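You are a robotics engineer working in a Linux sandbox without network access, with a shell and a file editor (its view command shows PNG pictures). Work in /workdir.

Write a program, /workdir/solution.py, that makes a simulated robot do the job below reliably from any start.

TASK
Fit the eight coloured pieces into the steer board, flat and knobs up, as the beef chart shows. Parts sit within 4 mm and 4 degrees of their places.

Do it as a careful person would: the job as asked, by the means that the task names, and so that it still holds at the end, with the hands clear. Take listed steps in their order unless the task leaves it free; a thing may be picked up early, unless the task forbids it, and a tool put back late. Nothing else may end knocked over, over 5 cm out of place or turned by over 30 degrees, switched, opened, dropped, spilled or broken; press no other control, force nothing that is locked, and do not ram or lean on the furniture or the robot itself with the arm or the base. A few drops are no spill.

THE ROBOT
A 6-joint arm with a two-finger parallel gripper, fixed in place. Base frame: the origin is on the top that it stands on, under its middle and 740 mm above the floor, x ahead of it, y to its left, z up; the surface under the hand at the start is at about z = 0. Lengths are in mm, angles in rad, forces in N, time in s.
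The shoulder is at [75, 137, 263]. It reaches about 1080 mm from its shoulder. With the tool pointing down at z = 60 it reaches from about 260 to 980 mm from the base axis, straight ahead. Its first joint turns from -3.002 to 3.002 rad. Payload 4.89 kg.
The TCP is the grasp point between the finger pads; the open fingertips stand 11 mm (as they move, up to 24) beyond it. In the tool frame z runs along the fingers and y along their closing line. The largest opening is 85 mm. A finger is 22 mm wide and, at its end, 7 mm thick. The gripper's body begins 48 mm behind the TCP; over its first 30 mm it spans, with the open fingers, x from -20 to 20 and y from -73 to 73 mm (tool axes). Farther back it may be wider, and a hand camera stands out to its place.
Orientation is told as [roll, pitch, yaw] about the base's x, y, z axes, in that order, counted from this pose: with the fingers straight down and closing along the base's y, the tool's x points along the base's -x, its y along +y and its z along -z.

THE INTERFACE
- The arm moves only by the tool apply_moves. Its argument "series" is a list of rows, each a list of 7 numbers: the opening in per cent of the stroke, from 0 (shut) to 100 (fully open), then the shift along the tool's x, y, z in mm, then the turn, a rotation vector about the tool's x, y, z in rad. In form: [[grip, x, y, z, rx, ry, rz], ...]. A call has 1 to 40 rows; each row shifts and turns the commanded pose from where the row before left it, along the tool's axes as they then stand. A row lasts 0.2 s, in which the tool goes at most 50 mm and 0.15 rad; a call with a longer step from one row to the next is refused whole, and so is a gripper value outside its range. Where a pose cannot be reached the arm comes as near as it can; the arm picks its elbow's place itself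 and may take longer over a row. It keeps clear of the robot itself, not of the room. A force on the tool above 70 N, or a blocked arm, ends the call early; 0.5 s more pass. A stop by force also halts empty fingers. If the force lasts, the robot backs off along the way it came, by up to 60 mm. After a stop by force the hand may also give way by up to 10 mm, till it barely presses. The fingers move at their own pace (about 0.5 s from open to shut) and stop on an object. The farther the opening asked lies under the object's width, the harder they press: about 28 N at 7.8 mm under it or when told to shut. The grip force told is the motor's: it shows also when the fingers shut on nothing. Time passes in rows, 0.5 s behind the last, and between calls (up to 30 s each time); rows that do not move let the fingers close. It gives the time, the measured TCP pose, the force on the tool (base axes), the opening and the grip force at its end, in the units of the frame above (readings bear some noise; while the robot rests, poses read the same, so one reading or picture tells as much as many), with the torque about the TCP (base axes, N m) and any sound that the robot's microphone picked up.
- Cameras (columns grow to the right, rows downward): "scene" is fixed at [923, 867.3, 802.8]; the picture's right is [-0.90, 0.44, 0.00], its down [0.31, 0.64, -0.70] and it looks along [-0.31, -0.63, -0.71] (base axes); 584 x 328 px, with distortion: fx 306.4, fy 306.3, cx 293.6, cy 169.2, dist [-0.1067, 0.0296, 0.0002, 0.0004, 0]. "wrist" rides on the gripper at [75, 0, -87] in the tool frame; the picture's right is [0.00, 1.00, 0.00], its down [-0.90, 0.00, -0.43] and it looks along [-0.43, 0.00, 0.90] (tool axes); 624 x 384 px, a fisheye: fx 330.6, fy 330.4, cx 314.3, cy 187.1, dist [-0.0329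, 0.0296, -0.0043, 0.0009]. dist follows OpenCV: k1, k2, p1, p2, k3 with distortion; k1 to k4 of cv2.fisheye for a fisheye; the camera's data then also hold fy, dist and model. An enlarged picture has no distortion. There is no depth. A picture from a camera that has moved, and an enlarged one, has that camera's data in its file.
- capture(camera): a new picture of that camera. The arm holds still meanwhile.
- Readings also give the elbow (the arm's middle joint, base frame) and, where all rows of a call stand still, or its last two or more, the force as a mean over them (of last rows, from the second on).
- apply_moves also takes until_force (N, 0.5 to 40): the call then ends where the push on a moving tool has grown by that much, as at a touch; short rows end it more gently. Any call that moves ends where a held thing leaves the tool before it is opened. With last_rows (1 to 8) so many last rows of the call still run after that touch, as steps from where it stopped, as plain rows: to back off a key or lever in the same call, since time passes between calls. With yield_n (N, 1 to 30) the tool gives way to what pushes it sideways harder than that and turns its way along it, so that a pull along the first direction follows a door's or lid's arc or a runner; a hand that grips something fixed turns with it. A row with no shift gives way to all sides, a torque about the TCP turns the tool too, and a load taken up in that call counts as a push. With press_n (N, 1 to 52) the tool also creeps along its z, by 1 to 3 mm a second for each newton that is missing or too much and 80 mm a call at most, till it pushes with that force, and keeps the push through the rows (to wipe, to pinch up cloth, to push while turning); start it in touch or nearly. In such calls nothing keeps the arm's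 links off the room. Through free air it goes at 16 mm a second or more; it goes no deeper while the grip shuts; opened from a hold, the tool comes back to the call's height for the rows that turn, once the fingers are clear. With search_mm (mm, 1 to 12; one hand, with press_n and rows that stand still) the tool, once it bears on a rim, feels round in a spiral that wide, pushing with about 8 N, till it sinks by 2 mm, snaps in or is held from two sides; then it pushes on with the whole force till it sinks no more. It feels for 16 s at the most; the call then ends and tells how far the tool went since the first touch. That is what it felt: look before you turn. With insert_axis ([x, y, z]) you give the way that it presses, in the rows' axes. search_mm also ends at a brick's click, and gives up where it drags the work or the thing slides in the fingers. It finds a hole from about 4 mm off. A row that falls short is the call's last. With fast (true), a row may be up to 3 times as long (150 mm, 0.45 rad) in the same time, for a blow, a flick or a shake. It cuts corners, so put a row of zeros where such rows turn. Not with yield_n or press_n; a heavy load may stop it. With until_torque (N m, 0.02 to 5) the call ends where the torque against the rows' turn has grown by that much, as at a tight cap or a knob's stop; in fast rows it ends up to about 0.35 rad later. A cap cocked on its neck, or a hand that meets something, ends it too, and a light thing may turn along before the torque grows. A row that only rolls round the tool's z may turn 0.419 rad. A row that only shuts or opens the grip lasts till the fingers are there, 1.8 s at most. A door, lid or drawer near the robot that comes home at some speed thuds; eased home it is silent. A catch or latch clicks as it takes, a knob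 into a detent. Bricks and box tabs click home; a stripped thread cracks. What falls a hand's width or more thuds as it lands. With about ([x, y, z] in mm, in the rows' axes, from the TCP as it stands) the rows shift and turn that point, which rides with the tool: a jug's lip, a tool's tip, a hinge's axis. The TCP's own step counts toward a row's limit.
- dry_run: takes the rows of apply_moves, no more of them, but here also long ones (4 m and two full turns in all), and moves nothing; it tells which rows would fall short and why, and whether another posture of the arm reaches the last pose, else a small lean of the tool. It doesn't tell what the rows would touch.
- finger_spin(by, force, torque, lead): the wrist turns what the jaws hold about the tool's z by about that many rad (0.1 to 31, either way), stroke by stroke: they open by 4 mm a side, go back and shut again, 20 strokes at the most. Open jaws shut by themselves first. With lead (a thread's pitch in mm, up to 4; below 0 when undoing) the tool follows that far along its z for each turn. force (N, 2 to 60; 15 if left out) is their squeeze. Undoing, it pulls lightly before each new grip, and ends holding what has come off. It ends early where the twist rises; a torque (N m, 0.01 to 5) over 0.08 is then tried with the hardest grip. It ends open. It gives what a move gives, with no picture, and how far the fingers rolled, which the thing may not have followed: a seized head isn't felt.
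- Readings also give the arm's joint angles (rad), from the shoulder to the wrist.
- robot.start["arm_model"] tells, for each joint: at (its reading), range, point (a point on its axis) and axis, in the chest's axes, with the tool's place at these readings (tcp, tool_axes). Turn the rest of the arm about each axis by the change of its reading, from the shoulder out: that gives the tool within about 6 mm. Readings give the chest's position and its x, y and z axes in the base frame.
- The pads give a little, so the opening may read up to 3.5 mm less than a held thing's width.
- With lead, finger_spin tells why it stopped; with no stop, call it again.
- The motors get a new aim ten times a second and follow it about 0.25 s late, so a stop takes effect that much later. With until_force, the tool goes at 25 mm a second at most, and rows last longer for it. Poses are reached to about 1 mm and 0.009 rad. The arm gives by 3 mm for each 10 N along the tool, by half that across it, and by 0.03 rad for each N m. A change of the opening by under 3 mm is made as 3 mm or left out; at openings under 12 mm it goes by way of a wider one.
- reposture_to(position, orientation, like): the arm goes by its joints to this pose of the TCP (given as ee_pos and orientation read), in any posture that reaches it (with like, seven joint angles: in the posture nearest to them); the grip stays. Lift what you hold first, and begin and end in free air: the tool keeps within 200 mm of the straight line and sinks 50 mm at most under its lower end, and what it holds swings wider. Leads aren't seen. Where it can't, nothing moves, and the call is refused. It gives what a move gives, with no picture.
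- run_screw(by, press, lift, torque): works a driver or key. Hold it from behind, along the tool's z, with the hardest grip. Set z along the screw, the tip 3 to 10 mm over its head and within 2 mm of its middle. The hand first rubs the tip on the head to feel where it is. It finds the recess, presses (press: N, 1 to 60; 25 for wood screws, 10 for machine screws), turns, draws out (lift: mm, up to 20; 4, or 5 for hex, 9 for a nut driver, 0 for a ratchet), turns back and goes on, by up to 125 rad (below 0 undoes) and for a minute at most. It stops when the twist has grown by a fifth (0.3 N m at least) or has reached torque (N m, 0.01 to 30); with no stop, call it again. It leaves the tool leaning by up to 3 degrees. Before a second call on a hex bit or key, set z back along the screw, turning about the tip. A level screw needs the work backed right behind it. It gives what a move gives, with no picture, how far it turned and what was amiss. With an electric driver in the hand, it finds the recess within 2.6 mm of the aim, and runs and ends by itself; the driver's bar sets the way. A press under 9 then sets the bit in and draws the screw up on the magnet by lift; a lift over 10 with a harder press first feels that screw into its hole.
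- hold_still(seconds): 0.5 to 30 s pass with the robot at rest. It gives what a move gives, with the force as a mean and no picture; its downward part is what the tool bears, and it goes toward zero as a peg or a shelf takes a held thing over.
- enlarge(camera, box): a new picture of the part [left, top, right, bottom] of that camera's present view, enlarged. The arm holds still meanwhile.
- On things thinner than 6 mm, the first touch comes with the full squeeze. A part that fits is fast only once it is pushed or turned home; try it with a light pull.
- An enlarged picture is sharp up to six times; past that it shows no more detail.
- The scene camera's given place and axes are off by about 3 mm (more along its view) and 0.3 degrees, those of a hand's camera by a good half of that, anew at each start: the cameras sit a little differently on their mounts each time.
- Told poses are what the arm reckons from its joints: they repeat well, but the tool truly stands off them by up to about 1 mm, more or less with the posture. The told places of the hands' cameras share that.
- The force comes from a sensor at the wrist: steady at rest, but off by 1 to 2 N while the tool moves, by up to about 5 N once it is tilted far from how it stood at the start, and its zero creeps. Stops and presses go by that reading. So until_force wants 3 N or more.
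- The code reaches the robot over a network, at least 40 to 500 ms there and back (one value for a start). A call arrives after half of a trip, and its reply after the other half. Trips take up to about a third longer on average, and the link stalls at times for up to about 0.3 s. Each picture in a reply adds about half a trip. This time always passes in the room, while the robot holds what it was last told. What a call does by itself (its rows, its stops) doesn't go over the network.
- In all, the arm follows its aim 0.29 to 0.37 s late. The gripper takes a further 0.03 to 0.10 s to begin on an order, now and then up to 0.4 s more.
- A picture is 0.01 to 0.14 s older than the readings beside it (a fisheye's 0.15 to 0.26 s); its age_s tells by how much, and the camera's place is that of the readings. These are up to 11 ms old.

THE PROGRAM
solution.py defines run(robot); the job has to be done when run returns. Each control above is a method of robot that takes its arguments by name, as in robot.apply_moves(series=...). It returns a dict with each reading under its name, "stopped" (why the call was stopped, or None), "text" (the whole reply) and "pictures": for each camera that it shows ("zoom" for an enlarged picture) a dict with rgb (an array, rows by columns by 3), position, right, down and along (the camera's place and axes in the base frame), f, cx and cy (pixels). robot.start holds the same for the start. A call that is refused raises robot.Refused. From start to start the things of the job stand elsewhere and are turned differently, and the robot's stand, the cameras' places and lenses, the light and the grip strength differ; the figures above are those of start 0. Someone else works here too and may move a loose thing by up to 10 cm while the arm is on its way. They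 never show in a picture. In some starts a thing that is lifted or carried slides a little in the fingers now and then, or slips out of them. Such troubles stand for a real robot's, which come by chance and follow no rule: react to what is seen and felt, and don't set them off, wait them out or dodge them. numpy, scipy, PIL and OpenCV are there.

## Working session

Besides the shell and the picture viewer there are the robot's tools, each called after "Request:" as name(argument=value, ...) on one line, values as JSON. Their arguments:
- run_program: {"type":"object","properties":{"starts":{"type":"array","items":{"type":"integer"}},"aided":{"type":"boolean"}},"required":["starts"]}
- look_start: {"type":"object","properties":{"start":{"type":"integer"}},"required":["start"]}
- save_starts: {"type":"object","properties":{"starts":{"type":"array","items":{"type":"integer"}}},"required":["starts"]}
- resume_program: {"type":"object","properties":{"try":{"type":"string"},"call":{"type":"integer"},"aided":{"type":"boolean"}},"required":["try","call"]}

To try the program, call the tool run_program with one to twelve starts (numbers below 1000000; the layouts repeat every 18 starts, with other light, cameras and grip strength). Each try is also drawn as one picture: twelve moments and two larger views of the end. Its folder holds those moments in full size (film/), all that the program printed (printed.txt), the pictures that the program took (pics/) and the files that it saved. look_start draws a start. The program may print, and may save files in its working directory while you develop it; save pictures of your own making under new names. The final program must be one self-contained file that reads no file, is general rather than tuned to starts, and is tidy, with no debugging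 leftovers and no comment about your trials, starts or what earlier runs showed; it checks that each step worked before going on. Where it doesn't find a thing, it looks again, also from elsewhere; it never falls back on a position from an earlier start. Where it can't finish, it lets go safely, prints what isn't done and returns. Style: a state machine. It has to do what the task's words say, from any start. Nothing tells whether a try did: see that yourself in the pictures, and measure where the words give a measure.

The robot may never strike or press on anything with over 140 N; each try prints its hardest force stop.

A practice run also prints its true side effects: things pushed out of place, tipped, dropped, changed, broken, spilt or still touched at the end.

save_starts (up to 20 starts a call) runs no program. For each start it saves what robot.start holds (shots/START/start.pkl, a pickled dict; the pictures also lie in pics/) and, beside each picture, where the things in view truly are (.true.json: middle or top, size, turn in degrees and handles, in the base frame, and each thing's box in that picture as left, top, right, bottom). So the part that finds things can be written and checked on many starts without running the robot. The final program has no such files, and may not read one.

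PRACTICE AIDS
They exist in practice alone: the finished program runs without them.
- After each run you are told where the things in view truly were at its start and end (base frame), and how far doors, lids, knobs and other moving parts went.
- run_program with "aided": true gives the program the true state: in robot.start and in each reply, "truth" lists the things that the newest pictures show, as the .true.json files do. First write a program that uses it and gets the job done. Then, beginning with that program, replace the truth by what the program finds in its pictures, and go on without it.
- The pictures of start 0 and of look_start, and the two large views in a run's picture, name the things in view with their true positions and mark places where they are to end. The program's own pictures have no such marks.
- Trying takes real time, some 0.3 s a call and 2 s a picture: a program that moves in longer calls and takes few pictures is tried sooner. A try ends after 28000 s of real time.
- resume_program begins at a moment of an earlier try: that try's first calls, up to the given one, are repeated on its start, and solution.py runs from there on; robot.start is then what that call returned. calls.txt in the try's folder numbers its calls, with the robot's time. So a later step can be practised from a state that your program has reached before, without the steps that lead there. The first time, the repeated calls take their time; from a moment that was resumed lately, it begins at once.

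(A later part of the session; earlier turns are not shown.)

```bash
cd /workdir/dev; cat p3.py p4.py
```

```text
# --------------------------------------------------------------------------- the arm and what it must miss

AXIS_X, SHOULDER_Z, UPPER_ARM, FOREARM, WRIST_SIDE, WRIST_LINK, TOOL_LENGTH = 60, 263, 425, 392, 134, 100, 242
JOINT_RANGE = np.array([(-2.9, 2.9), (-1.6, 1.93), (0.09, 2.82), (-1.1, 4.7), (0.3, 2.85), (-3.0, 3.0)])
STAND = np.array([(-135, -222, -50), (150, 127, 101)], float)     # the plate under the robot
MAST = np.array([-83.0, -183.0])
FINGERTIP = 23.5        # from the TCP to the tips of nearly shut fingers
CLUTTER = 34.0          # loose pieces reach up to here

# Balls (x, y, z, radius) that cover the hand, in the tool's frame.
HAND_BALLS = np.array([(0, 0, z, 43) for z in (-262, -225, -190, -155, -125)] + [
    (0, 0, -92, 40), (84, 0, -105, 31), (55, 0, -118, 20), (0, 40, -62, 26), (0, -40, -62, 26), (0, 0, -62, 26),
    (0, 38, -32, 21), (0, -38, -32, 21)], float)
FINGER_BALLS = np.array([(0, y, z, 14) for y in (-21, 21) for z in (-6, 13)], float)


def tool_pose(position, yaw, tilt):
    return make_pose(position, turn(2, yaw) @ turn(1, tilt) @ DOWN)


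def solve_arm(poses):
    """Joint angles for tool poses (n x 4 x 4), whether they exist, and balls that cover the arm."""
    wrist = poses[:, :3, 3] - TOOL_LENGTH * poses[:, :3, 2] - (AXIS_X, 0, SHOULDER_Z)
    span = np.maximum(np.hypot(wrist[:, 0], wrist[:, 1]), WRIST_SIDE + 1e-3)
    swing = np.arctan2(wrist[:, 1], wrist[:, 0]) - np.arcsin(WRIST_SIDE / span)
    m = turn(2, -swing) @ poses[:, :3, :3] @ DOWN
    pitch, side, roll = np.arctan2(m[:, 0, 2], m[:, 2, 2]), np.arcsin(-m[:, 1, 2]), np.arctan2(m[:, 1, 0], m[:, 1, 1])
    out = np.sqrt(span**2 - WRIST_SIDE**2) - WRIST_LINK * np.cos(pitch)
    up = wrist[:, 2] + WRIST_LINK * np.sin(pitch)
    elbow = np.arccos(np.clip((out**2 + up**2 - UPPER_ARM**2 - FOREARM**2) / (2 * UPPER_ARM * FOREARM), -1, 1))
    lift = np.arctan2(out, up) - np.arctan2(FOREARM * np.sin(elbow), UPPER_ARM + FOREARM * np.cos(elbow))
    joints = np.c_[swing, lift, elbow, lift + elbow - pitch, np.pi / 2 - side, -roll]
    valid = ((joints > JOINT_RANGE[:, 0]) & (joints < JOINT_RANGE[:, 1])).all(1) & (span > WRIST_SIDE + 15)

    def link(angle):
        return np.c_[np.sin(angle), np.zeros_like(angle), np.cos(angle)]

    upper, fore, aside = UPPER_ARM * link(lift), FOREARM * link(lift + elbow), np.array([0, 1.0, 0])
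    balls = [(upper * t + 138 * aside, 57) for t in np.linspace(0, 1, 8)]
    balls += [(upper + y * aside, 58) for y in (10, 75)]
    balls += [(upper + fore * t + 7 * aside, 42) for t in np.linspace(0.15, 0.9, 8)]
    balls += [(upper + fore + y * aside, 43) for y in (-12, 36, 85, 134)]
    balls += [(upper + fore + WRIST_SIDE * aside + 50 * link(pitch + np.pi / 2), 43)]
    centres = np.stack([c for c, _ in balls], 1) @ turn(2, swing).transpose(0, 2, 1) + (AXIS_X, 0, SHOULDER_Z)
    return joints, valid, centres, np.array([r for _, r in balls], float)


def carried_balls(shape, in_hand):
    """Balls that cover a held piece, in the tool's frame."""
    points = apply(in_hand, at_height(outline_points(grown(shape.outline, -6), 25)[0], THICKNESS / 2))
    return np.c_[points, np.full(len(points), 10.0)]


class Room:
    """What the arm has to keep clear of: the chart, the wall behind it, the table's clutter, and itself."""

    def __init__(self):
        self.chart = None

    def clearance(self, poses, load=np.zeros((0, 4))):
        """For each tool pose: the least gap to the chart and wall, and the least gap to all else."""
        joints, valid, arm, arm_radii = solve_arm(poses)
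        local = np.r_[HAND_BALLS, FINGER_BALLS, load]
        hand = local[:, :3] @ poses[:, :3, :3].transpose(0, 2, 1) + poses[:, None, :3, 3]
        balls, radii = np.concatenate([arm, hand], 1), np.r_[arm_radii, local[:, 3]]
        solid = len(arm_radii) + len(HAND_BALLS)
        outer, outer_radii = balls[:, 14:], radii[14:]
        beyond = np.maximum(STAND[0] - outer, outer - STAND[1])
        column = np.hypot(np.hypot(outer[..., 0] - AXIS_X, outer[..., 1]), np.maximum(outer[..., 2] - SHOULDER_Z, 0))
        to_upper_arm = np.linalg.norm(balls[:, 20:, None] - arm[:, None, :7], axis=-1).min(-1) - arm_radii[0]
        to_forearm = np.linalg.norm(hand[:, 5:, None] - arm[:, None, 10:19], axis=-1).min(-1) - arm_radii[10]
        rest = np.min([
            (balls[:, :solid, 2] - radii[:solid]).min(1) - CLUTTER + 12,
            (np.linalg.norm(np.maximum(beyond, 0), axis=-1) + np.minimum(beyond.max(-1), 0) - outer_radii).min(1),
            (column - 65 - outer_radii).min(1),
            (np.linalg.norm(balls[..., :2] - MAST, axis=-1) - 28 - radii)[:, 3:].min(1),
            (to_upper_arm - radii[20:]).min(1),
            (to_forearm - local[5:, 3]).min(1)], 0)
        return self.chart_gap(balls, radii), np.where(valid, rest, -1e3), joints

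    def on_table(self, points):
        """Whether points lie in the part of the room where the job's things can be."""
        x, y, _ = np.moveaxis(apply(inverse(self.chart), points), -1, 0)
        return (np.abs(x) < 750) & (y > -800) & (y < 150)

    def chart_gap(self, balls, radii):
        if self.chart is None:
            above, within = balls[..., 2] - CHART_HEIGHT, 700 - np.linalg.norm(balls[..., :2], axis=-1)
            return (np.minimum(above, within) - radii)[:, 10:].min(1)
        x, y, z = np.moveaxis(apply(inverse(self.chart), balls), -1, 0)
        face = z * np.cos(CHART_SLOPE) - (y + CHART_HALF_DEPTH) * np.sin(CHART_SLOPE)
        section = np.maximum(face, z - CHART_HEIGHT)
        end = np.abs(x) - CHART_HALF_WIDTH
        chart = np.hypot(np.maximum(section, 0), np.maximum(end, 0)) + np.minimum(np.maximum(section, end), 0)
        wall = 150 - 0.08 * np.abs(x) - y
        wall[:, :10] += 60
        return (np.minimum(chart, wall) - radii).min(1)


def to_polar(pose):
    """A tool pose as bearing, range, height, yaw, tilt and lean; the yaw is wound as the wrist is."""
    x, y, z = pose[:3, 3] - (AXIS_X, 0, 0)
    yaw, tilt, lean = Rotation.from_matrix(pose[:3, :3] @ DOWN).as_euler("ZYX")
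    joints = solve_arm(pose[None])[0][0]
    wound = joints[0] - joints[5]
    return np.array([np.arctan2(y, x), np.hypot(x, y), z, wound + wrap(yaw - wound), tilt, lean])


def from_polar(polar):
    bearing, distance, z, yaw, tilt, lean = polar.reshape(-1, 6).T
    poses = np.tile(np.eye(4), (len(z), 1, 1))
    poses[:, :3, 3] = np.c_[AXIS_X + distance * np.cos(bearing), distance * np.sin(bearing), z]
    poses[:, :3, :3] = turn(2, yaw) @ turn(1, tilt) @ turn(0, lean) @ DOWN
    return poses


def polar_length(a, b):
    """About how far the hand travels between polar poses, with turns counted as lengths."""
    scale = np.ones(np.broadcast(a, b).shape) * (1, 1, 1, 150, 330, 330)
    scale[..., 0] = np.maximum(a[..., 1], b[..., 1])
    return np.linalg.norm((b - a) * scale, axis=-1)


class Router:
    """Finds clear ways for the hand, no lower than their lower end."""

    def __init__(self, room):
        self.room = room
        self.random = np.random.default_rng(0)

    def clear(self, a, b, load, margins, samples):
        """For pairs of polar poses: whether the way between them keeps the margins."""
        a, b = np.broadcast_arrays(np.atleast_2d(a), np.atleast_2d(b))
        steps = a[:, None] + np.linspace(0, 1, samples)[:, None] * (b - a)[:, None]
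        chart, rest, joints = self.room.clearance(from_polar(steps), load)
        jumps = np.abs(np.diff(joints[:, 5].reshape(len(a), samples))).max(1) > 2
        return ((chart >= margins[0]) & (rest >= margins[1])).reshape(len(a), samples).all(1) & ~jumps

    def routes(self, start, goal, load):
        """Yields lists of polar poses that lead from start to goal, short ones first."""
        a, b = to_polar(start), to_polar(goal)
        chart, rest, _ = self.room.clearance(np.array([start, goal]), load)
        for wanted in (35, 18):
            margins = min(wanted, chart.min() - 3), min(wanted / 2, rest.min() - 3)
            if self.clear(a, b, load, margins, 60)[0]:
                yield [a, b]
            for way in self.detours(a, b, load, margins):
                if self.clear(way[:-1], way[1:], load, margins, 60).all():
                    yield way

    def detours(self, a, b, load, margins):
        count, floor = 240, min(a[2], b[2])
        spread = self.random.uniform(0.1, 1, (count, 1)) * (0.5, 220, 200, 1.3, 0 if len(load) else 0.4, 0)
        vias = a + self.random.uniform(0, 1, (count, 6)) * (b - a) + self.random.normal(size=(count, 6)) * spread
        vias[:, 2] = floor + np.abs(vias[:, 2] - floor) * self.random.integers(0, 2, count)
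        vias = vias[self.clear(vias, vias, load, margins, 2)]
        if not len(vias):
            return
        cost = polar_length(a, vias) + polar_length(vias, b) + (vias[:, 2] - floor) * (4 if len(load) else 0)
        vias = vias[np.argsort(cost)]
        first, last = self.clear(a, vias, load, margins, 14), self.clear(vias, b, load, margins, 14)
        for via in vias[first & last][:4]:
            yield [a, via, b]
        pairs = np.array([(u, v) for u in vias[first][:12] for v in vias[last][:12]])
        if len(pairs):
            for u, v in pairs[self.clear(pairs[:, 0], pairs[:, 1], load, margins, 14)][:3]:
                yield [a, u, v, b]


# --------------------------------------------------------------------------- grips

CARRY = 56.0            # height of a carried piece's underside: just over the knobs of the fitted ones
STAND_OFF = 70.0        # the hand looks at a piece from this far back along its fingers
REGRIP_COST = 6.0       # how awkward it is to set a piece down on the way and take it anew


def knob_grip(yaw, tilt, shallow):
    """A tool pose in a piece's frame: pads on the knob's head, fingertips just over the piece's face.

    A shallow grip takes the knob with the very tips, which reaches a little farther.
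    """
    contact, lowest = 27.5, THICKNESS + 2.5
    across = -2.0 if shallow else 4.0 * tilt
    depth = 6.0 if shallow else (contact - lowest - (11 - abs(across)) * abs(np.sin(tilt))) / np.cos(tilt)
    pose = tool_pose([0, 0, contact], yaw, tilt)
    return shifted(pose, pose[:3, :3] @ [across, 0, depth - FINGERTIP])


GRIP_KINDS = np.array([(np.radians(yaw), np.radians(tilt), shallow)
                       for shallow, step, tilts in ((0, 5, (-30, -20, -10, 0, 10, 20, 28, 35, 42, 48, 54)),
                                                    (1, 3, (42, 45, 48)))
                       for tilt in tilts for yaw in range(0, 360, step)])
GRIPS = np.array([knob_grip(*kind) for kind in GRIP_KINDS])
GRIP_PENALTY = (GRIP_KINDS[:, 1] / 0.45)**2 + 2 * GRIP_KINDS[:, 2]
FITTING_GRIPS = (GRIP_KINDS[:, 1] > -0.2) & (GRIP_KINDS[:, 1] < 0.5)       # upright enough to fit a piece with


def moved_by(tools, up=0.0, back=0.0):
    """Tool poses, raised and drawn back along their fingers."""
    tools = np.array(tools)
    tools[..., :3, 3] += up * UP - np.asarray(back)[..., None] * tools[..., :3, 2]
    return tools


def pick_up_poses(tools, z):
    """The poses of taking a piece from height z: stand-off, grip, lifted clear, at carrying height."""
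    back = max(CARRY - z - 16, 10) / np.maximum(-tools[..., 2, 2], 0.5)
    return [moved_by(tools, back=STAND_OFF), tools, moved_by(tools, up=16), moved_by(tools, 16, back)]


def put_down_poses(tools, z):
    """The poses of setting a piece down at height z: at carrying height, down, stand-off."""
    return [moved_by(tools, up=CARRY - z), tools, moved_by(tools, back=STAND_OFF)]


def awkwardness(room, stages, load=np.zeros((0, 4))):
    """For many choices of a few tool poses each: how awkward they are; infinite where they can't be had."""
    chart, rest, joints = (np.array(r) for r in zip(*(room.clearance(tools, load) for tools in stages)))
    chart, rest = chart.min(0), rest.min(0)
    spin, elbow = np.abs(joints[..., 5]).max(0), joints[..., 2]
    cost = (np.maximum(45 - chart, 0) / 15)**2 + (np.maximum(35 - rest, 0) / 15)**2
    cost += (np.maximum(spin - 2.5, 0) / 0.4)**2 + (np.maximum(0.5 - elbow.min(0), 0) / 0.25)**2
    cost += (np.maximum(elbow.max(0) - 2.6, 0) / 0.15)**2 + 0.1 * spin
    wound = np.ptp(joints[..., 5], axis=0) > 2
    return np.where((chart > 8) & (rest > 3) & ~wound, cost, np.inf)


def grip_costs(room, pose, seat):
    """How awkward it is to get a piece from this pose to its seat, with each of the GRIPS."""
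    pick = awkwardness(room, pick_up_poses(pose @ GRIPS, pose[2, 3])) + GRIP_PENALTY
    place = np.where(FITTING_GRIPS, awkwardness(room, put_down_poses(seat @ GRIPS, RECESS_FLOOR)), np.inf)
    return pick + np.minimum(place, REGRIP_COST)


# --------------------------------------------------------------------------- viewpoints

CAMERA = make_pose([75, 0, -87], np.array([(0, -0.903, -0.43), (1, 0, 0), (0, -0.43, 0.903)]))   # in the tool's frame
VIEW_TURNS = np.array([tool_pose([0, 0, 0], yaw, tilt) for tilt in np.radians([-25, -10, 0, 12, 25, 38, 50])
                       for yaw in np.radians(np.arange(0, 360, 10))])


def viewpoints(room, points, distances, start, facing=UP):
    """Tool poses from which the hand camera sees these points past the fingers; the best first."""
    sight = VIEW_TURNS[:, :3, :3] @ CAMERA[:3, :3] @ unit(np.array([0, -0.2, 1]))
    tools = np.tile(VIEW_TURNS, (len(distances), 1, 1))
    sight, distance = np.tile(sight, (len(distances), 1)), np.repeat(distances, len(VIEW_TURNS))
    eyes = points.mean(0) - distance[:, None] * sight
    tools[:, :3, 3] = eyes - tools[:, :3, :3] @ CAMERA[:3, 3]
    local = (points - eyes[:, None]) @ (tools @ CAMERA)[:, :3, :3]
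    slopes = local[..., :2] / local[..., 2:]
    seen = (past_fingers(slopes, 36) & (np.abs(slopes) < (0.62, 0.55)).all(-1)).mean(1)
    chart, rest, joints = room.clearance(tools)
    rays = eyes[:, None] + np.linspace(0, 0.8, 16)[:, None] * (distance[:, None] * sight)[:, None]
    blocked = ((rays > STAND[0]) & (rays < STAND[1])).all(-1).any(1)
    if room.chart is not None:
        blocked |= room.chart_gap(rays, np.zeros(16)) < 0
    way = np.abs(joints - solve_arm(start[None])[0]).sum(1)
    cost = 30 * (1 - seen) + 12 * (1 + sight @ facing) + distance / 100 + 0.4 * way + np.maximum(60 - chart, 0) / 20
    good = np.flatnonzero((chart > 30) & (rest > 15) & (tools[:, 2, 3] > 100) & ~blocked)
    return tools[good[np.argsort(cost[good])]]


# --------------------------------------------------------------------------- driving the robot

AJAR, RELEASE, SHUT = 42, 32, 0     # openings, in per cent
NO_LOAD = np.zeros((0, 4))
CLOSE_UP = (134, 0, 494, 290)       # the part of the hand camera's picture that lies ahead of the fingers


class Setback(Exception):
    """A step didn't work; the job takes stock and goes on."""


def rows_along(start, poses, grip):
    """Rows that lead through poses. The robot rounds them, so each makes up for the rounding of the last."""
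    rows = []
    for pose in poses:
        row = np.r_[np.round((inverse(start) @ pose)[:3, 3], 1), np.round(rotation_between(start, pose), 3)]
        rows.append([grip, *row.tolist()])
        start = nudged(start, row)
    return rows


def straight(start, goal, step):
    """Poses on the straight way to a goal, at most step apart."""
    spin = rotation_between(start, goal)
    shift = goal[:3, 3] - start[:3, 3]
    count = int(max(np.linalg.norm(shift) / step, np.linalg.norm(spin) / (0.003 * step))) + 1
    return [make_pose(start[:3, 3] + t * shift, start[:3, :3] @ Rotation.from_rotvec(t * spin).as_matrix())
            for t in np.arange(1, count + 1) / count]


def sampled(way, step):
    """Poses along a route, about step apart, slower at both ends."""
    way = np.array(way)
    marks = np.r_[0, np.cumsum(polar_length(way[:-1], way[1:]) + 1e-6)]
    count = int(marks[-1] / step) + 3
    strides = np.minimum(np.minimum(np.arange(count) + 1, count - np.arange(count)), 3)
    at = np.cumsum(strides) / strides.sum() * marks[-1]
    return list(from_polar(np.stack([np.interp(at, marks, column) for column in way.T], 1)))


class Arm:
    """The robot's controls, in poses."""

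    def __init__(self, robot, room):
        self.robot, self.room, self.router = robot, room, Router(room)
        self.reading = robot.start
        self.grip = AJAR
        self.load = NO_LOAD
        self.casts = {name: colour_cast(picture["rgb"]) for name, picture in robot.start["pictures"].items()}

    @property
    def pose(self):
        rotation = Rotation.from_euler("xyz", self.reading["orientation"]).as_matrix() @ DOWN
        return make_pose(self.reading["ee_pos"], rotation)

    @property
    def holds_knob(self):
        return self.grip == SHUT and 11 < self.reading["width"] < 19

    def send(self, poses, **options):
        """Moves through poses; tells why the move was stopped, if it was."""
        legs = zip([self.pose] + poses[:-1], poses)
        rows = rows_along(self.pose, [pose for a, b in legs for pose in straight(a, b, 47)], self.grip)
        for first in range(0, len(rows), 40):
            self.reading = self.robot.apply_moves(series=rows[first:first + 40], **options)
            if self.reading["stopped"]:
                return self.reading["stopped"]
        return None

    def follow(self, poses):
        """Moves through poses in free air and comes to rest at the last."""
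        stopped = self.send(poses + poses[-1:] * 2)
        if stopped or np.linalg.norm(self.pose[:3, 3] - poses[-1][:3, 3]) > 6:
            raise Setback(f"a move ended early ({stopped or 'out of reach'})")

    def move(self, *goals):
        legs = zip((self.pose,) + goals[:-1], goals)
        self.follow([pose for a, b in legs for pose in straight(a, b, 20)])

    def feel(self, goal, force, step):
        """Moves gently toward a goal; tells whether the move was stopped on the way."""
        return self.send(straight(self.pose, goal, step), until_force=force) is not None

    def adjust(self, goal, radius, tolerance):
        """A small, exact move. The arm leaves out tiny steps, so it goes by way of a larger one."""
        detour = shifted(goal, 4 * UP) @ flat_pose(0, 0, 0, 0.035)
        for attempt in range(5):
            self.follow(straight(self.pose, detour, 20) + [goal])
            if apart(levelled(self.pose @ inverse(goal) @ flat_pose(*goal[:3, 3]), 0),
                     flat_pose(*goal[:2, 3], 0), radius) < tolerance + 0.05 * attempt:
                return

    def set_grip(self, grip):
        self.grip = grip
        self.send([self.pose])
        self.send([self.pose])

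    def accepts(self, poses):
        """Whether the robot itself finds a list of poses in reach."""
        kept = poses[::-1][::len(poses) // 40 + 1][::-1]
        try:
            return "fall short" not in self.robot.dry_run(series=rows_along(self.pose, kept, self.grip))["text"]
        except self.robot.Refused:
            return False

    def travel(self, goal, then=()):
        """Goes to a goal by a clear way, if there is one and the poses that follow are in reach too."""
        for _, way in zip(range(3), self.router.routes(self.pose, goal, self.load)):
            poses = sampled(way, 30 if len(self.load) else 42)
            if self.accepts(poses[::2] + [goal] + list(then)):
                self.follow(poses)
                return True
        return False

    def face(self, points, distances, facing=UP):
        """Takes the hand to where its camera sees these points; tells whether it could."""
        return any(self.travel(goal) for goal in viewpoints(self.room, points, distances, self.pose, facing)[:24:4])

    def view(self, camera, picture):
        return View(picture, self.casts[camera], self.reading["width"] if camera == "wrist" else None)

    def capture(self, camera):
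        return self.view(camera, self.robot.capture(camera=camera)["pictures"][camera])

    def enlarge(self, camera, box):
        reply = self.robot.enlarge(camera=camera, box=[int(round(v)) for v in box])
        return self.view(camera, reply["pictures"]["zoom"])

    def close_up(self):
        return self.enlarge("wrist", CLOSE_UP)
```

```bash
cd /workdir/dev; cat p5.py; ls; ls ../runs ../shots
```

```text
# --------------------------------------------------------------------------- the way into the recess

ORDER = ("round", "chuck", "sirloin", "rib", "loin", "brisket", "flank", "plate")
HOVER = 26.0            # height of a piece's underside while it is lined up: just over the fitted ones
ALLOWED_SHIFT, ALLOWED_TURN = 3.0, np.radians(3)       # a piece that sits farther off than this is fitted anew


def way_in(shape, seated):
    """Where a piece has the most room to go down, that room, and where it then leaves the most to the others."""
    offsets = np.mgrid[-3:3.1:0.2, -3:3.1:0.2].reshape(2, -1).T
    offsets = offsets[np.linalg.norm(offsets, axis=1) <= 3]
    own = shape.outline + shape.home
    moved, others = own + offsets[:, None], [apply(pose, at_height(SHAPES[name].outline, 0))[:, :2]
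                                             for name, pose in seated.items()]
    gaps = [depth_in(RECESS, moved), -depth_in(own, RECESS - offsets[:, None])]
    for other in others:
        gaps += [-depth_in(other, moved), -depth_in(own, other - offsets[:, None])]
    room = np.concatenate(gaps, 1).min(1)
    entry = np.argmax(room - 0.05 * np.linalg.norm(offsets, axis=1))
    waiting = [other.home - shape.home for other in SHAPES.values()
               if other is not shape and other.name not in seated and len(set(CUTS[other.name]) & set(CUTS[shape.name])) > 1]
    away = -unit(np.sum([unit(way) for way in waiting], 0)) if waiting else np.zeros(2)
    wish = room - 10 * np.maximum(0.6 - room, 0) if not waiting else (
        offsets @ away - 0.4 * (offsets**2).sum(1) - 10 * np.maximum(0.6 - room, 0))
    return shape.home + offsets[entry], room[entry], shape.home + offsets[np.argmax(wish)]


# --------------------------------------------------------------------------- the job

MOST_SETBACKS = 8       # for any one piece


class Job:
    """A state machine: each state is a method that does one step, checks it and returns the next state."""

    def __init__(self, robot):
        self.robot = robot
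        self.room = Room()
        self.arm = Arm(robot, self.room)
        self.chart_in_scene = None      # the chart as the scene camera has it, to notice when it is moved
        self.board = None
        self.seated = {}                # the fitted pieces' poses, in the board's frame
        self.sightings = {}             # where each loose piece was last seen
        self.overview = None            # the latest picture of the whole board
        self.shape = None               # the piece in work
        self.piece = None               # its pose while it lies
        self.grip = None                # the tool's pose in its frame
        self.misses = 0                 # how often it has caught on an edge since it was taken
        self.setbacks = Counter()
        self.takes = Counter()

    def run(self):
        state = self.survey
        while state is not None:
            try:
                print(f"[{self.arm.reading['time']:.0f}]", state.__name__, self.shape and self.shape.name)  # DEBUG
                state = state()
            except (Setback, self.robot.Refused) as trouble:
                name = self.shape.name if self.shape else "board"
                print(f"Setback with the {name}: {trouble}")
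                self.setbacks[name] += 1
                state = self.recover if self.setbacks[name] <= MOST_SETBACKS + 3 else self.give_up

    # ----- looking round

    def sweep(self):
        """Yields pictures of the table that the hand camera takes from one place after another."""
        for distance, heights in ((600, (430, 520)), (230, (300, 380, 460)), (880, (430, 520))):
            for bearing in np.radians([0, 35, 70, 105, -35, -70, -105]):
                target = np.array([AXIS_X + distance * np.cos(bearing), distance * np.sin(bearing), 0])
                if self.room.chart is not None and not self.room.on_table(target):
                    continue
                if self.arm.face(target + at_height(rectangle(-60, -60, 60, 60), 0), heights):
                    yield self.arm.capture("wrist")

    def views(self):
        """Yields the scene camera's picture, then those of a sweep, with the scene again in between."""
        yield self.arm.capture("scene")
        for view in self.sweep():
            yield view
            yield self.arm.capture("scene")

    def spots(self, view, shape):
        return [place for place in spot_piece(view, shape, self.room.chart) if self.room.on_table(place)]

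    def look_over_scene(self):
        """A new picture of the scene; notes where loose pieces show and whether the chart still stands there."""
        scene = self.arm.capture("scene")
        chart = find_chart(scene)
        if chart is not None and self.chart_in_scene is not None and apart(chart, self.chart_in_scene, 200) > 25:
            self.room.chart = self.chart_in_scene = chart
            self.measure_chart()
        for name, shape in SHAPES.items():
            spots = self.spots(scene, shape)
            if spots and name not in self.seated:
                self.sightings[name] = spots[0]
        return scene

    def measure_chart(self):
        chart = self.room.chart
        normal = chart[:3, :3] @ (0, -np.sin(CHART_SLOPE), np.cos(CHART_SLOPE))
        if self.arm.face(apply(chart, on_chart(PRINT_EDGE[::10])), (380, 450, 520), normal):
            fit = fit_edges(self.arm.close_up(), ChartModel(), chart, [15, 15, 2, 0.004, 0.004, 0.05], [12, 6, 3, 1.5])
            print("   chart", fit.share, fit.count, (inverse(chart) @ fit.pose)[:3, 3])  # DEBUG
            if fit.share > 0.6:
                self.room.chart = levelled(fit.pose, 0)

    def seated_pieces(self):
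        return [(SHAPES[name], pose, THICKNESS - 3) for name, pose in self.seated.items()]

    def survey(self):
        """Finds the chart, which the arm must not touch."""
        self.arm.move(shifted(self.arm.pose, max(340 - self.arm.pose[2, 3], 5) * UP))
        self.room.chart = next((chart for chart in map(find_chart, self.views()) if chart is not None), None)
        if self.room.chart is None:
            raise Setback("the chart is nowhere to be seen")
        self.chart_in_scene = self.room.chart
        self.look_over_scene()
        self.measure_chart()
        return self.seek_board

    def seek_board(self):
        """Finds the board, and makes sure of it from above."""
        self.board = None
        for view in self.views():
            fit = find_board(view)
            if fit is not None and self.room.on_table(fit.pose[:3, 3]) and self.look_at_board(levelled(fit.pose, 0)):
                return self.inspect
        raise Setback("the board is nowhere to be seen")

    def look_at_board(self, guess):
        """Measures the board from above, and the pieces in it; tells whether it was there."""
        if not self.arm.face(apply(guess, at_height(grid_in(RIM, 20, -12), BOARD_TOP)), (260, 300, 350)):
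            return False
        view = self.overview = self.arm.close_up()
        fit = measure_board(view, guess, self.seated_pieces())
        if fit is None:
            fit = find_board(view)
            fit = fit and measure_board(view, fit.pose, self.seated_pieces())
        if fit is None:
            return False
        self.board = levelled(fit.pose, 0)
        print("   board", round(fit.share, 2), fit.count, fit.pose[:3, 3].round(1), np.degrees(yaw_of(fit.pose)).round(2))  # DEBUG
        poses = {name: measure_seated(view, shape, fit.pose, shape.seat) for name, shape in SHAPES.items()}
        self.seated = {name: pose for name, pose in poses.items() if pose is not None}
        return True

    def is_fitted(self, name):
        pose = self.seated.get(name)
        return (pose is not None and np.linalg.norm(pose[:2, 3] - SHAPES[name].home) < ALLOWED_SHIFT
                and abs(yaw_of(pose)) < ALLOWED_TURN)

    def check(self):
        """Looks at the board anew."""
        if self.room.chart is None:
            return self.survey
        return self.inspect if self.board is not None and self.look_at_board(self.board) else self.seek_board

    def inspect(self):
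        """Chooses the next piece, by what the board was last seen to hold."""
        waiting = [name for name in ORDER if not self.is_fitted(name)
                   and max(self.setbacks[name], self.takes[name]) < MOST_SETBACKS]
        if not waiting:
            return self.finish
        self.shape = SHAPES[min(waiting, key=lambda name: self.setbacks[name] // 3)]
        if self.shape.name not in self.seated:
            return self.find
        self.piece = self.board @ self.seated.pop(self.shape.name)
        return self.approach

    # ----- taking a piece

    def looks_for(self, shape):
        """Yields pictures that may show a piece well enough to measure it, the cheapest first."""
        yield self.overview
        scene = self.look_over_scene()
        places = self.spots(scene, shape)[:3]
        for place in places:
            corner = np.clip(scene.project(place) - (48, 27), 0, scene.size - (96, 54))
            yield self.arm.enlarge("scene", (*corner, *(corner + (96, 54))))
        if shape.name in self.sightings and not places:
            places = [self.sightings[shape.name]]
        yield from self.looks_at(places)
        for view in self.sweep():
            yield from self.looks_at(self.spots(view, shape)[:2])

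    def looks_at(self, places):
        for place in places:
            if self.arm.face(place + at_height(rectangle(-70, -70, 70, 70), 0), (240, 300, 380)):
                yield self.arm.close_up()

    def measure_in(self, view):
        """The pose of the piece in work, wherever it shows in a picture; or None."""
        poses = (measure_loose(view, self.shape, place, self.board) for place in self.spots(view, self.shape)[:3])
        return next((pose for pose in poses if pose is not None), None)

    def find(self):
        """Finds the piece in work."""
        for view in self.looks_for(self.shape):
            self.piece = self.measure_in(view)
            if self.piece is not None:
                self.sightings[self.shape.name] = self.piece[:3, 3]
                return self.approach
        self.setbacks[self.shape.name] += 2
        raise Setback("it is nowhere to be seen")

    def approach(self):
        """Brings the hand over the knob, till a look from there shows that it stands right."""
        for looks in range(5):
            costs = grip_costs(self.room, self.piece, self.board @ self.shape.seat)
            stand_offs = moved_by(self.piece @ GRIPS, back=STAND_OFF)
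            near = np.array([apart(pose, self.arm.pose, 100) < 20 for pose in stand_offs]) & (looks > 0)
            costs -= 1.5 * near
            for _ in range(10):
                best = np.argmin(costs)
                if not np.isfinite(costs[best]):
                    raise Setback("its knob is out of reach")
                self.grip = GRIPS[best]
                stand_off, *rest = pick_up_poses(self.piece @ self.grip, self.piece[2, 3])
                print("   grip", np.degrees(GRIP_KINDS[best, :2]).round(), GRIP_KINDS[best, 2], costs[best].round(1), near[best], self.piece[:3, 3].round(1), np.degrees([yaw_of(self.piece), tilt_of(self.piece)]).round(1))  # DEBUG
                if near[best] and self.arm.accepts([stand_off, *rest]):
                    return self.grasp
                if not near[best] and self.arm.travel(stand_off, rest):
                    break
                costs[[apart(self.grip, other, 100) < 15 for other in GRIPS]] = np.inf
            else:
                raise Setback("no way leads to its knob")
            self.piece = self.measure_in(self.arm.close_up())
            if self.piece is None:
                self.overview = self.arm.capture("wrist")
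                raise Setback("it no longer lies where it was seen")
        raise Setback("it doesn't lie still")

    def grasp(self):
        """Takes the piece by its knob and lifts it."""
        stand_off, tool, *lift = pick_up_poses(self.piece @ self.grip, self.piece[2, 3])
        self.takes[self.shape.name] += 1
        self.arm.move(moved_by(tool, back=50), moved_by(tool, back=28))
        if self.arm.feel(tool, 7, 4):
            raise Setback("the fingers met something on their way to the knob")
        self.arm.set_grip(SHUT)
        print("   width", self.arm.reading["width"], self.arm.reading["wrist_force"], (inverse(tool) @ self.arm.pose)[:3, 3].round(1))  # DEBUG
        if not self.arm.holds_knob:
            raise Setback("the fingers missed the knob")
        self.grip = inverse(self.piece) @ self.arm.pose
        self.misses = 0
        self.arm.load = carried_balls(self.shape, inverse(self.grip))
        self.arm.move(*lift)
        return self.carry

    # ----- carrying it

    def held_pose(self):
        if not self.arm.holds_knob:
            raise Setback("it slipped out of the fingers")
        return self.arm.pose @ inverse(self.grip)

    def carry(self):
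        """Takes the piece to above its seat, if it can be fitted as it is held."""
        self.held_pose()
        over, *rest = stages = put_down_poses(self.board @ self.shape.seat @ self.grip, RECESS_FLOOR)
        upright = -0.3 < self.grip[2, 0] < 0.58 and abs(self.grip[2, 1]) < 0.3
        cost = awkwardness(self.room, [pose[None] for pose in stages])[0]
        print("   carry cost", cost, upright)  # DEBUG
        return self.align if upright and cost < REGRIP_COST + 4 and self.arm.travel(over, rest) else self.set_aside

    def free_places(self):
        """Places on the bare table, among the job's things, that have room for the piece in work."""
        scene = self.look_over_scene()
        others = [place[:2] for name, place in self.sightings.items()
                  if name != self.shape.name and name not in self.seated]
        known = np.array([place[:2] for place in self.sightings.values()]
                         + list(apply(self.board, at_height(BOARD_OUTLINE, 0))[:, :2]), np.float32)
        places = at_height(grid_in(cv2.convexHull(known)[:, 0].astype(float), 25, 0), 0)
        need = self.shape.radius
        free = depth_in(BOARD_OUTLINE, apply(inverse(self.board), places)) < -need - 15
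        free &= apply(inverse(self.room.chart), places)[:, 1] < -CHART_HALF_DEPTH - need - 15
        for other in others:
            free &= np.linalg.norm(places[:, :2] - other, axis=1) > need + 75
        places = places[free]
        patch = places[:, None] + at_height(grid_in(rectangle(-need, -need, need, need), 8, 0), 0)
        coloured = sum(scene.share(colour, patch) for colour in COLOURS)
        return places[np.argsort(coloured + np.linalg.norm(places - self.board[:3, 3], axis=1) / 5000)]

    def set_aside(self):
        """Sets the piece down where it can be taken with a grip that also serves at its seat."""
        here = self.held_pose()
        poses = np.array([flat_pose(*place, yaw) for place in self.free_places()[:60]
                          for yaw in np.radians(np.arange(0, 360, 15))]).reshape(-1, 4, 4)
        if not len(poses):
            raise Setback("the table has no free place")
        costs = awkwardness(self.room, put_down_poses(poses @ self.grip, 0), self.arm.load)
        costs += np.repeat(np.arange(len(poses) // 24), 24) / 60 + np.linalg.norm(poses[:, :3, 3] - here[:3, 3], axis=1) / 600
        order = np.argsort(costs)[:np.isfinite(costs).sum()][:200:10]
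        seat = self.board @ self.shape.seat
        for index in sorted(order, key=lambda i: costs[i] + grip_costs(self.room, poses[i], seat).min())[:5]:
            over, *rest = put_down_poses(poses[index] @ self.grip, 0)
            if self.arm.travel(over, rest):
                self.set_down()
                return self.approach
        raise Setback("no way leads to a free place")

    def set_down(self):
        """Lowers the piece till it touches, and lets it go."""
        height = self.held_pose()[2, 3]
        if height > 12:
            self.arm.feel(shifted(self.arm.pose, (8 - height) * UP), 5, 4)
        if self.arm.holds_knob and self.held_pose()[2, 3] < 10:
            self.arm.feel(shifted(self.arm.pose, -14 * UP), 4, 2)
        self.piece = levelled(self.held_pose(), 0)
        self.sightings[self.shape.name] = self.piece[:3, 3]
        self.let_go()

    def let_go(self):
        self.arm.load = NO_LOAD
        self.arm.set_grip(RELEASE)
        self.arm.move(moved_by(self.arm.pose, back=25))
        self.arm.grip = AJAR
        self.arm.move(moved_by(self.arm.pose, back=STAND_OFF - 25))

    # ----- fitting it

    def sight(self):
        """Measures the board and the held piece in one picture; gives the piece's pose in the board's frame."""
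        view, shape = self.arm.capture("wrist"), self.shape
        held = inverse(self.board) @ self.held_pose()
        board = measure_board(view, self.board, self.seated_pieces() + [(shape, held, 0)])
        if board is None:
            return None
        self.board = levelled(board.pose, 0)
        pose = board.pose @ inverse(self.board) @ self.held_pose()
        model = PieceModel(view, shape, pose)
        firm = fit_edges(view, model, pose, [3, 3, 0.2, 0.002, 0.002, 0.05], [5, 2.5, 1.5, 1])
        free = fit_edges(view, model, firm.pose, [4, 4, 4, 0.15, 0.15, 0.1], [5, 2.5, 1.5, 1])
        slid = free.count > 1.1 * firm.count or apart(firm.pose, free.pose, 40) > 4
        fit = free if slid else firm
        d = inverse(firm.pose) @ free.pose  # DEBUG
        print("   sight board", round(board.share, 2), board.count, board.spread[[0, 1, 2]].round(2), board.pose[:3, 3].round(1), "firm", round(firm.share, 2), firm.count, (inverse(pose) @ firm.pose)[:3, 3].round(1), "free", round(free.share, 2), d[:3, 3].round(1), np.degrees(rotation_between(firm.pose, free.pose)).round(1), slid)  # DEBUG
        if fit.share < 0.5:
            raise Setback("it doesn't show in the fingers as it was taken")
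        held = inverse(board.pose) @ fit.pose
        self.grip = inverse(self.board @ held) @ self.arm.pose
        return held

    def tool_for(self, place, z):
        """The tool's pose that puts the held piece at a place and height in the board's frame."""
        return self.board @ flat_pose(*place, z) @ self.grip

    def align(self):
        """Lines the piece up just above its way into the recess."""
        entry, room, _ = way_in(self.shape, self.seated)
        for looks in range(7):
            held = self.sight()
            if held is None:
                raise Setback("the board no longer lies where it was seen")
            error = apart(levelled(held, 0), flat_pose(*entry, 0), 0.8 * self.shape.radius)
            print("   align", (held[:2, 3] - entry).round(2), held[2, 3].round(1), np.degrees(yaw_of(held)).round(2), "error", error.round(2), "room", room.round(2))  # DEBUG
            if held[2, 3] > HOVER + 8:
                self.arm.move(self.tool_for(entry, held[2, 3]))
                if self.arm.feel(self.tool_for(entry, HOVER), 6, 4):
                    raise Setback("it met something above its seat")
            elif error < max(0.35 * room, 0.3) + 0.08 * looks and tilt_of(held) < 0.03:
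                return self.insert
            else:
                self.arm.adjust(self.tool_for(entry, HOVER))
        raise Setback("it couldn't be lined up")

    def insert(self):
        """Lowers the piece to the floor of the recess, slides it to its place and lets it go."""
        _, _, rest = way_in(self.shape, self.seated)
        self.arm.feel(shifted(self.arm.pose, (RECESS_FLOOR + 2 - self.held_pose()[2, 3]) * UP), 4, 2)
        print("   down", self.held_pose()[2, 3].round(1), self.arm.reading["stopped"], self.arm.reading["wrist_force"])  # DEBUG
        if self.held_pose()[2, 3] > RECESS_FLOOR + 3.5:
            self.misses += 1
            if self.misses > 3:
                raise Setback("it doesn't go into the recess")
            self.arm.move(shifted(self.arm.pose, (HOVER + 2 - self.held_pose()[2, 3]) * UP))
            return self.align
        self.arm.feel(self.tool_for(rest, RECESS_FLOOR + 1.5), 4, 2)
        touched = self.arm.feel(shifted(self.arm.pose, -6 * UP), 4, 2)
        print("   floor", touched, self.held_pose()[2, 3].round(1), self.arm.reading["wrist_force"], "rest", (rest - self.shape.home).round(1))  # DEBUG
        self.held_pose()
        self.let_go()
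        self.seated[self.shape.name] = flat_pose(*rest, RECESS_FLOOR)
        return self.check

    # ----- setbacks and the end

    def recover(self):
        """Gets the hand empty and into free air."""
        if self.arm.holds_knob:
            height = self.held_pose()[2, 3]
            self.arm.move(shifted(self.arm.pose, max(CARRY - height, 3) * UP))
            try:
                self.set_aside()
            except Setback:
                if self.arm.holds_knob:
                    self.set_down()
        self.arm.load = NO_LOAD
        if self.arm.pose[2, 3] < 100:
            self.let_go()
        self.arm.set_grip(AJAR)
        return self.check

    def give_up(self):
        """Lets go of what the hand holds, as gently as it still can."""
        try:
            if self.arm.holds_knob:
                self.set_down()
        except (Setback, self.robot.Refused):
            self.arm.set_grip(AJAR)
        return self.finish

    def finish(self):
        missing = [name for name in ORDER if not self.is_fitted(name)]
        print("Not fitted: " + ", ".join(missing) if missing else "All eight pieces are in the board.")


def run(robot):
    Job(robot).run()
base.py
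c1.py
c2.py
c3.py
c4.py
c5.py
c6.py
e1.py
e2.py
e3.py
e4.py
e5.py
e6.py
layout.pkl
layout.py
layouts.pkl
lib.py
meas.py
p1.py
p2.py
p2_old.txt
p3.py
p4.py
p5.py
polys.pkl
t.py
t_far.py
t_plan.py
t_scene.py
../runs:
002_start2
003_start15
004_start0
005_start16
005_start17
006_start17
007_start17
008_start17
009_start16
009_start17
010_start16
010_start17
011_start0
011_start17
012_start17

../shots:
0
1
10
11
12
13
14
15
16
17
2
3
4
5
6
7
8
9
```

```bash
cd /workdir/dev; cat t_scene.py; cat lib.py; cat c6.py | head -60; ls ../runs/010_start16 ../runs/011_start0 ../runs/012_start17; cat e6.py
```

```text
from lib import *
import pickle,json,time,sys
LY=pickle.load(open('layouts.pkl','rb'))
for s in (map(int,sys.argv[1:]) if sys.argv[1:] else range(18)):
    d=pickle.load(open(f'../shots/{s}/start.pkl','rb')); p=d['pictures']['scene']
    T={t['name'].split()[0]:t for t in json.load(open(f'../shots/{s}/pics/000_scene.true.json'))['things']}
    v=View(p,colour_cast(p['rgb'])); t0=time.time()
    b=find_board(v); t1=time.time(); c=find_chart(v); t2=time.time()
    def e(P,n):
        if P is None: return 'NONE'
        if n not in T: return f'at {P[:2,3].round()} {np.degrees(yaw_of(P)):.0f}'
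        return f"{np.round(P[:2,3]-T[n]['centre'][:2])} {np.degrees(wrap(yaw_of(P)-np.radians(T[n]['yaw']))):.1f}"
    room=Room();room.chart=c
    sp={n:[x for x in spot_piece(v,sh,c) if room.on_table(x) and depth_in(BOARD_OUTLINE,apply(inverse(b.pose),x))<-12] for n,sh in SHAPES.items()}
    print(s,'board',e(b.pose,'steer'),round(b.share,2),'chart',e(c,'beef'),chart_evidence(v,c).round(1),f'{t1-t0:.1f} {t2-t1:.1f}',*[f"{n[:2]}{[int(np.linalg.norm(x[:2]-T[n]['centre'][:2])) for x in sp[n]]}" for n in sp])
import os
_d=os.path.dirname(os.path.abspath(__file__))
exec(compile(''.join(open(f'{_d}/p{i}.py').read() for i in (1,2,3,4,5) if os.path.exists(f'{_d}/p{i}.py')),'sol','exec'))
from lib import *
import lib
from c2 import measure
import pickle
from PIL import Image
np.set_printoptions(precision=2,suppress=True,linewidth=190)
xb,_=pickle.load(open('/tmp/off.pkl','rb'))
def P6(m): return make_pose(m[:3],Rotation.from_rotvec(m[3:]).as_matrix())
truth={17:(604,258,-47),16:(803,-103,-128)};ims=[]
for si,s in enumerate((17,16)):
    log,T,casts,c=pickle.load(open(f'../runs/010_start{s}/log.pkl','rb'))
    M=P6(xb[6*si:6*si+6]);Tc=flat_pose(*truth[s][:2],0,np.radians(truth[s][2]))
    for n,p,w in log:
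        if n!='chart':continue
        v=View(p,casts['wrist'],w)
        C=make_pose(v.origin,v.axes.T)@M; v.origin=C[:3,3]; v.axes=C[:3,:3].T
        f=fit_edges(v,ChartModel(),c,[20,20,20,.05,.05,.1],[12,8,5,3,2,1.5])
        d=inverse(Tc)@f.pose
        print(s,d[:3,3],np.degrees(rotation_between(Tc,f.pose)),f.share,f.count,'scene',(inverse(Tc)@c)[:3,3], 'centre',apply(d,on_chart(np.zeros((1,2)))))
        im=p['rgb'].copy()
        for q in v.project(apply(f.pose,on_chart(PRINT_EDGE[:OUTER_EDGES]))): cv2.circle(im,tuple(np.round(q).astype(int)),0,(0,255,0),-1)
        z=np.array([0,CHART_HEIGHT]);y=z/np.tan(CHART_SLOPE)-CHART_HALF_DEPTH
        q=v.project(apply(Tc,np.array([(-210,y[0],z[0]),(210,y[0],z[0]),(210,y[1],z[1]),(-210,y[1],z[1])])))
        cv2.polylines(im,[q.round().astype(np.int32)],True,(255,0,0),1);ims.append(im)
Image.fromarray(np.concatenate([np.concatenate(ims[:2],1),np.concatenate(ims[2:],1)])).save('/tmp/a.png')
../runs/010_start16:
calls.txt
film
film.png
log.pkl
pics
printed.txt
solution.py

../runs/011_start0:
calls.txt
film
film.png
pics
printed.txt
solution.py

../runs/012_start17:
calls.txt
film
film.png
pics
printed.txt
solution.py
def run(robot):
    np.set_printoptions(precision=2,suppress=True,linewidth=200)
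    room=Room(); arm=Arm(robot,room)
    T={t['name'].split()[0]:t for t in robot.start['truth']}
    B=flat_pose(*T['steer']['centre'][:2],0,np.radians(T['steer']['yaw']))
    room.chart=find_chart(arm.capture('scene'))
    cmd=[arm.pose]
    def send(poses,**o):
        rows=rows_along(cmd[0],poses,SHUT); arm.reading=robot.apply_moves(series=rows,**o); cmd[0]=poses[-1]
    base=tool_pose(apply(B,np.array([-70,0,80.])),0.1,0.1)
    send(straight(arm.pose,shifted(base,100*UP),40)); send(straight(cmd[0],base,20)+[base]*2)
    rng=np.random.default_rng(0)
    def obs(tag):
        v=arm.capture('wrist'); f=fit_edges(v,PrintModel(),B,[3,3,2,.005,.005,.02],[4,2,1.5,1])
        cam=make_pose(v.origin,v.axes.T); act=B@inverse(f.pose)@cam@inverse(CAMERA)
        e=lambda p:np.r_[p[:3,3]-cmd[0][:3,3],np.degrees(rotation_between(cmd[0],p))]
        print(tag,'told',e(arm.pose),'seen',e(act))
    obs('first')
    for kind in ('wiggle','big','two','desc','descf'):
        for k in range(7):
            g=shifted(base,[*rng.uniform(-.6,.6,2),0])@flat_pose(0,0,0,rng.uniform(-.007,.007))
            if kind=='wiggle': send([shifted(g,4*UP)@flat_pose(0,0,0,.035),g,g,g,g])
            if kind=='big': send([shifted(g,8*UP)@flat_pose(0,0,0,.1),g,g,g,g])
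            if kind=='two': d=shifted(g,4*UP)@flat_pose(0,0,0,.035); send([d,d,d]); send([g,g,g])
            if kind in('desc','descf'):
                u=shifted(base,14*UP); send([u,u]); send(straight(shifted(g,14*UP),g,2),**({'until_force':4} if kind=='descf' else {}))
            obs(kind)
```

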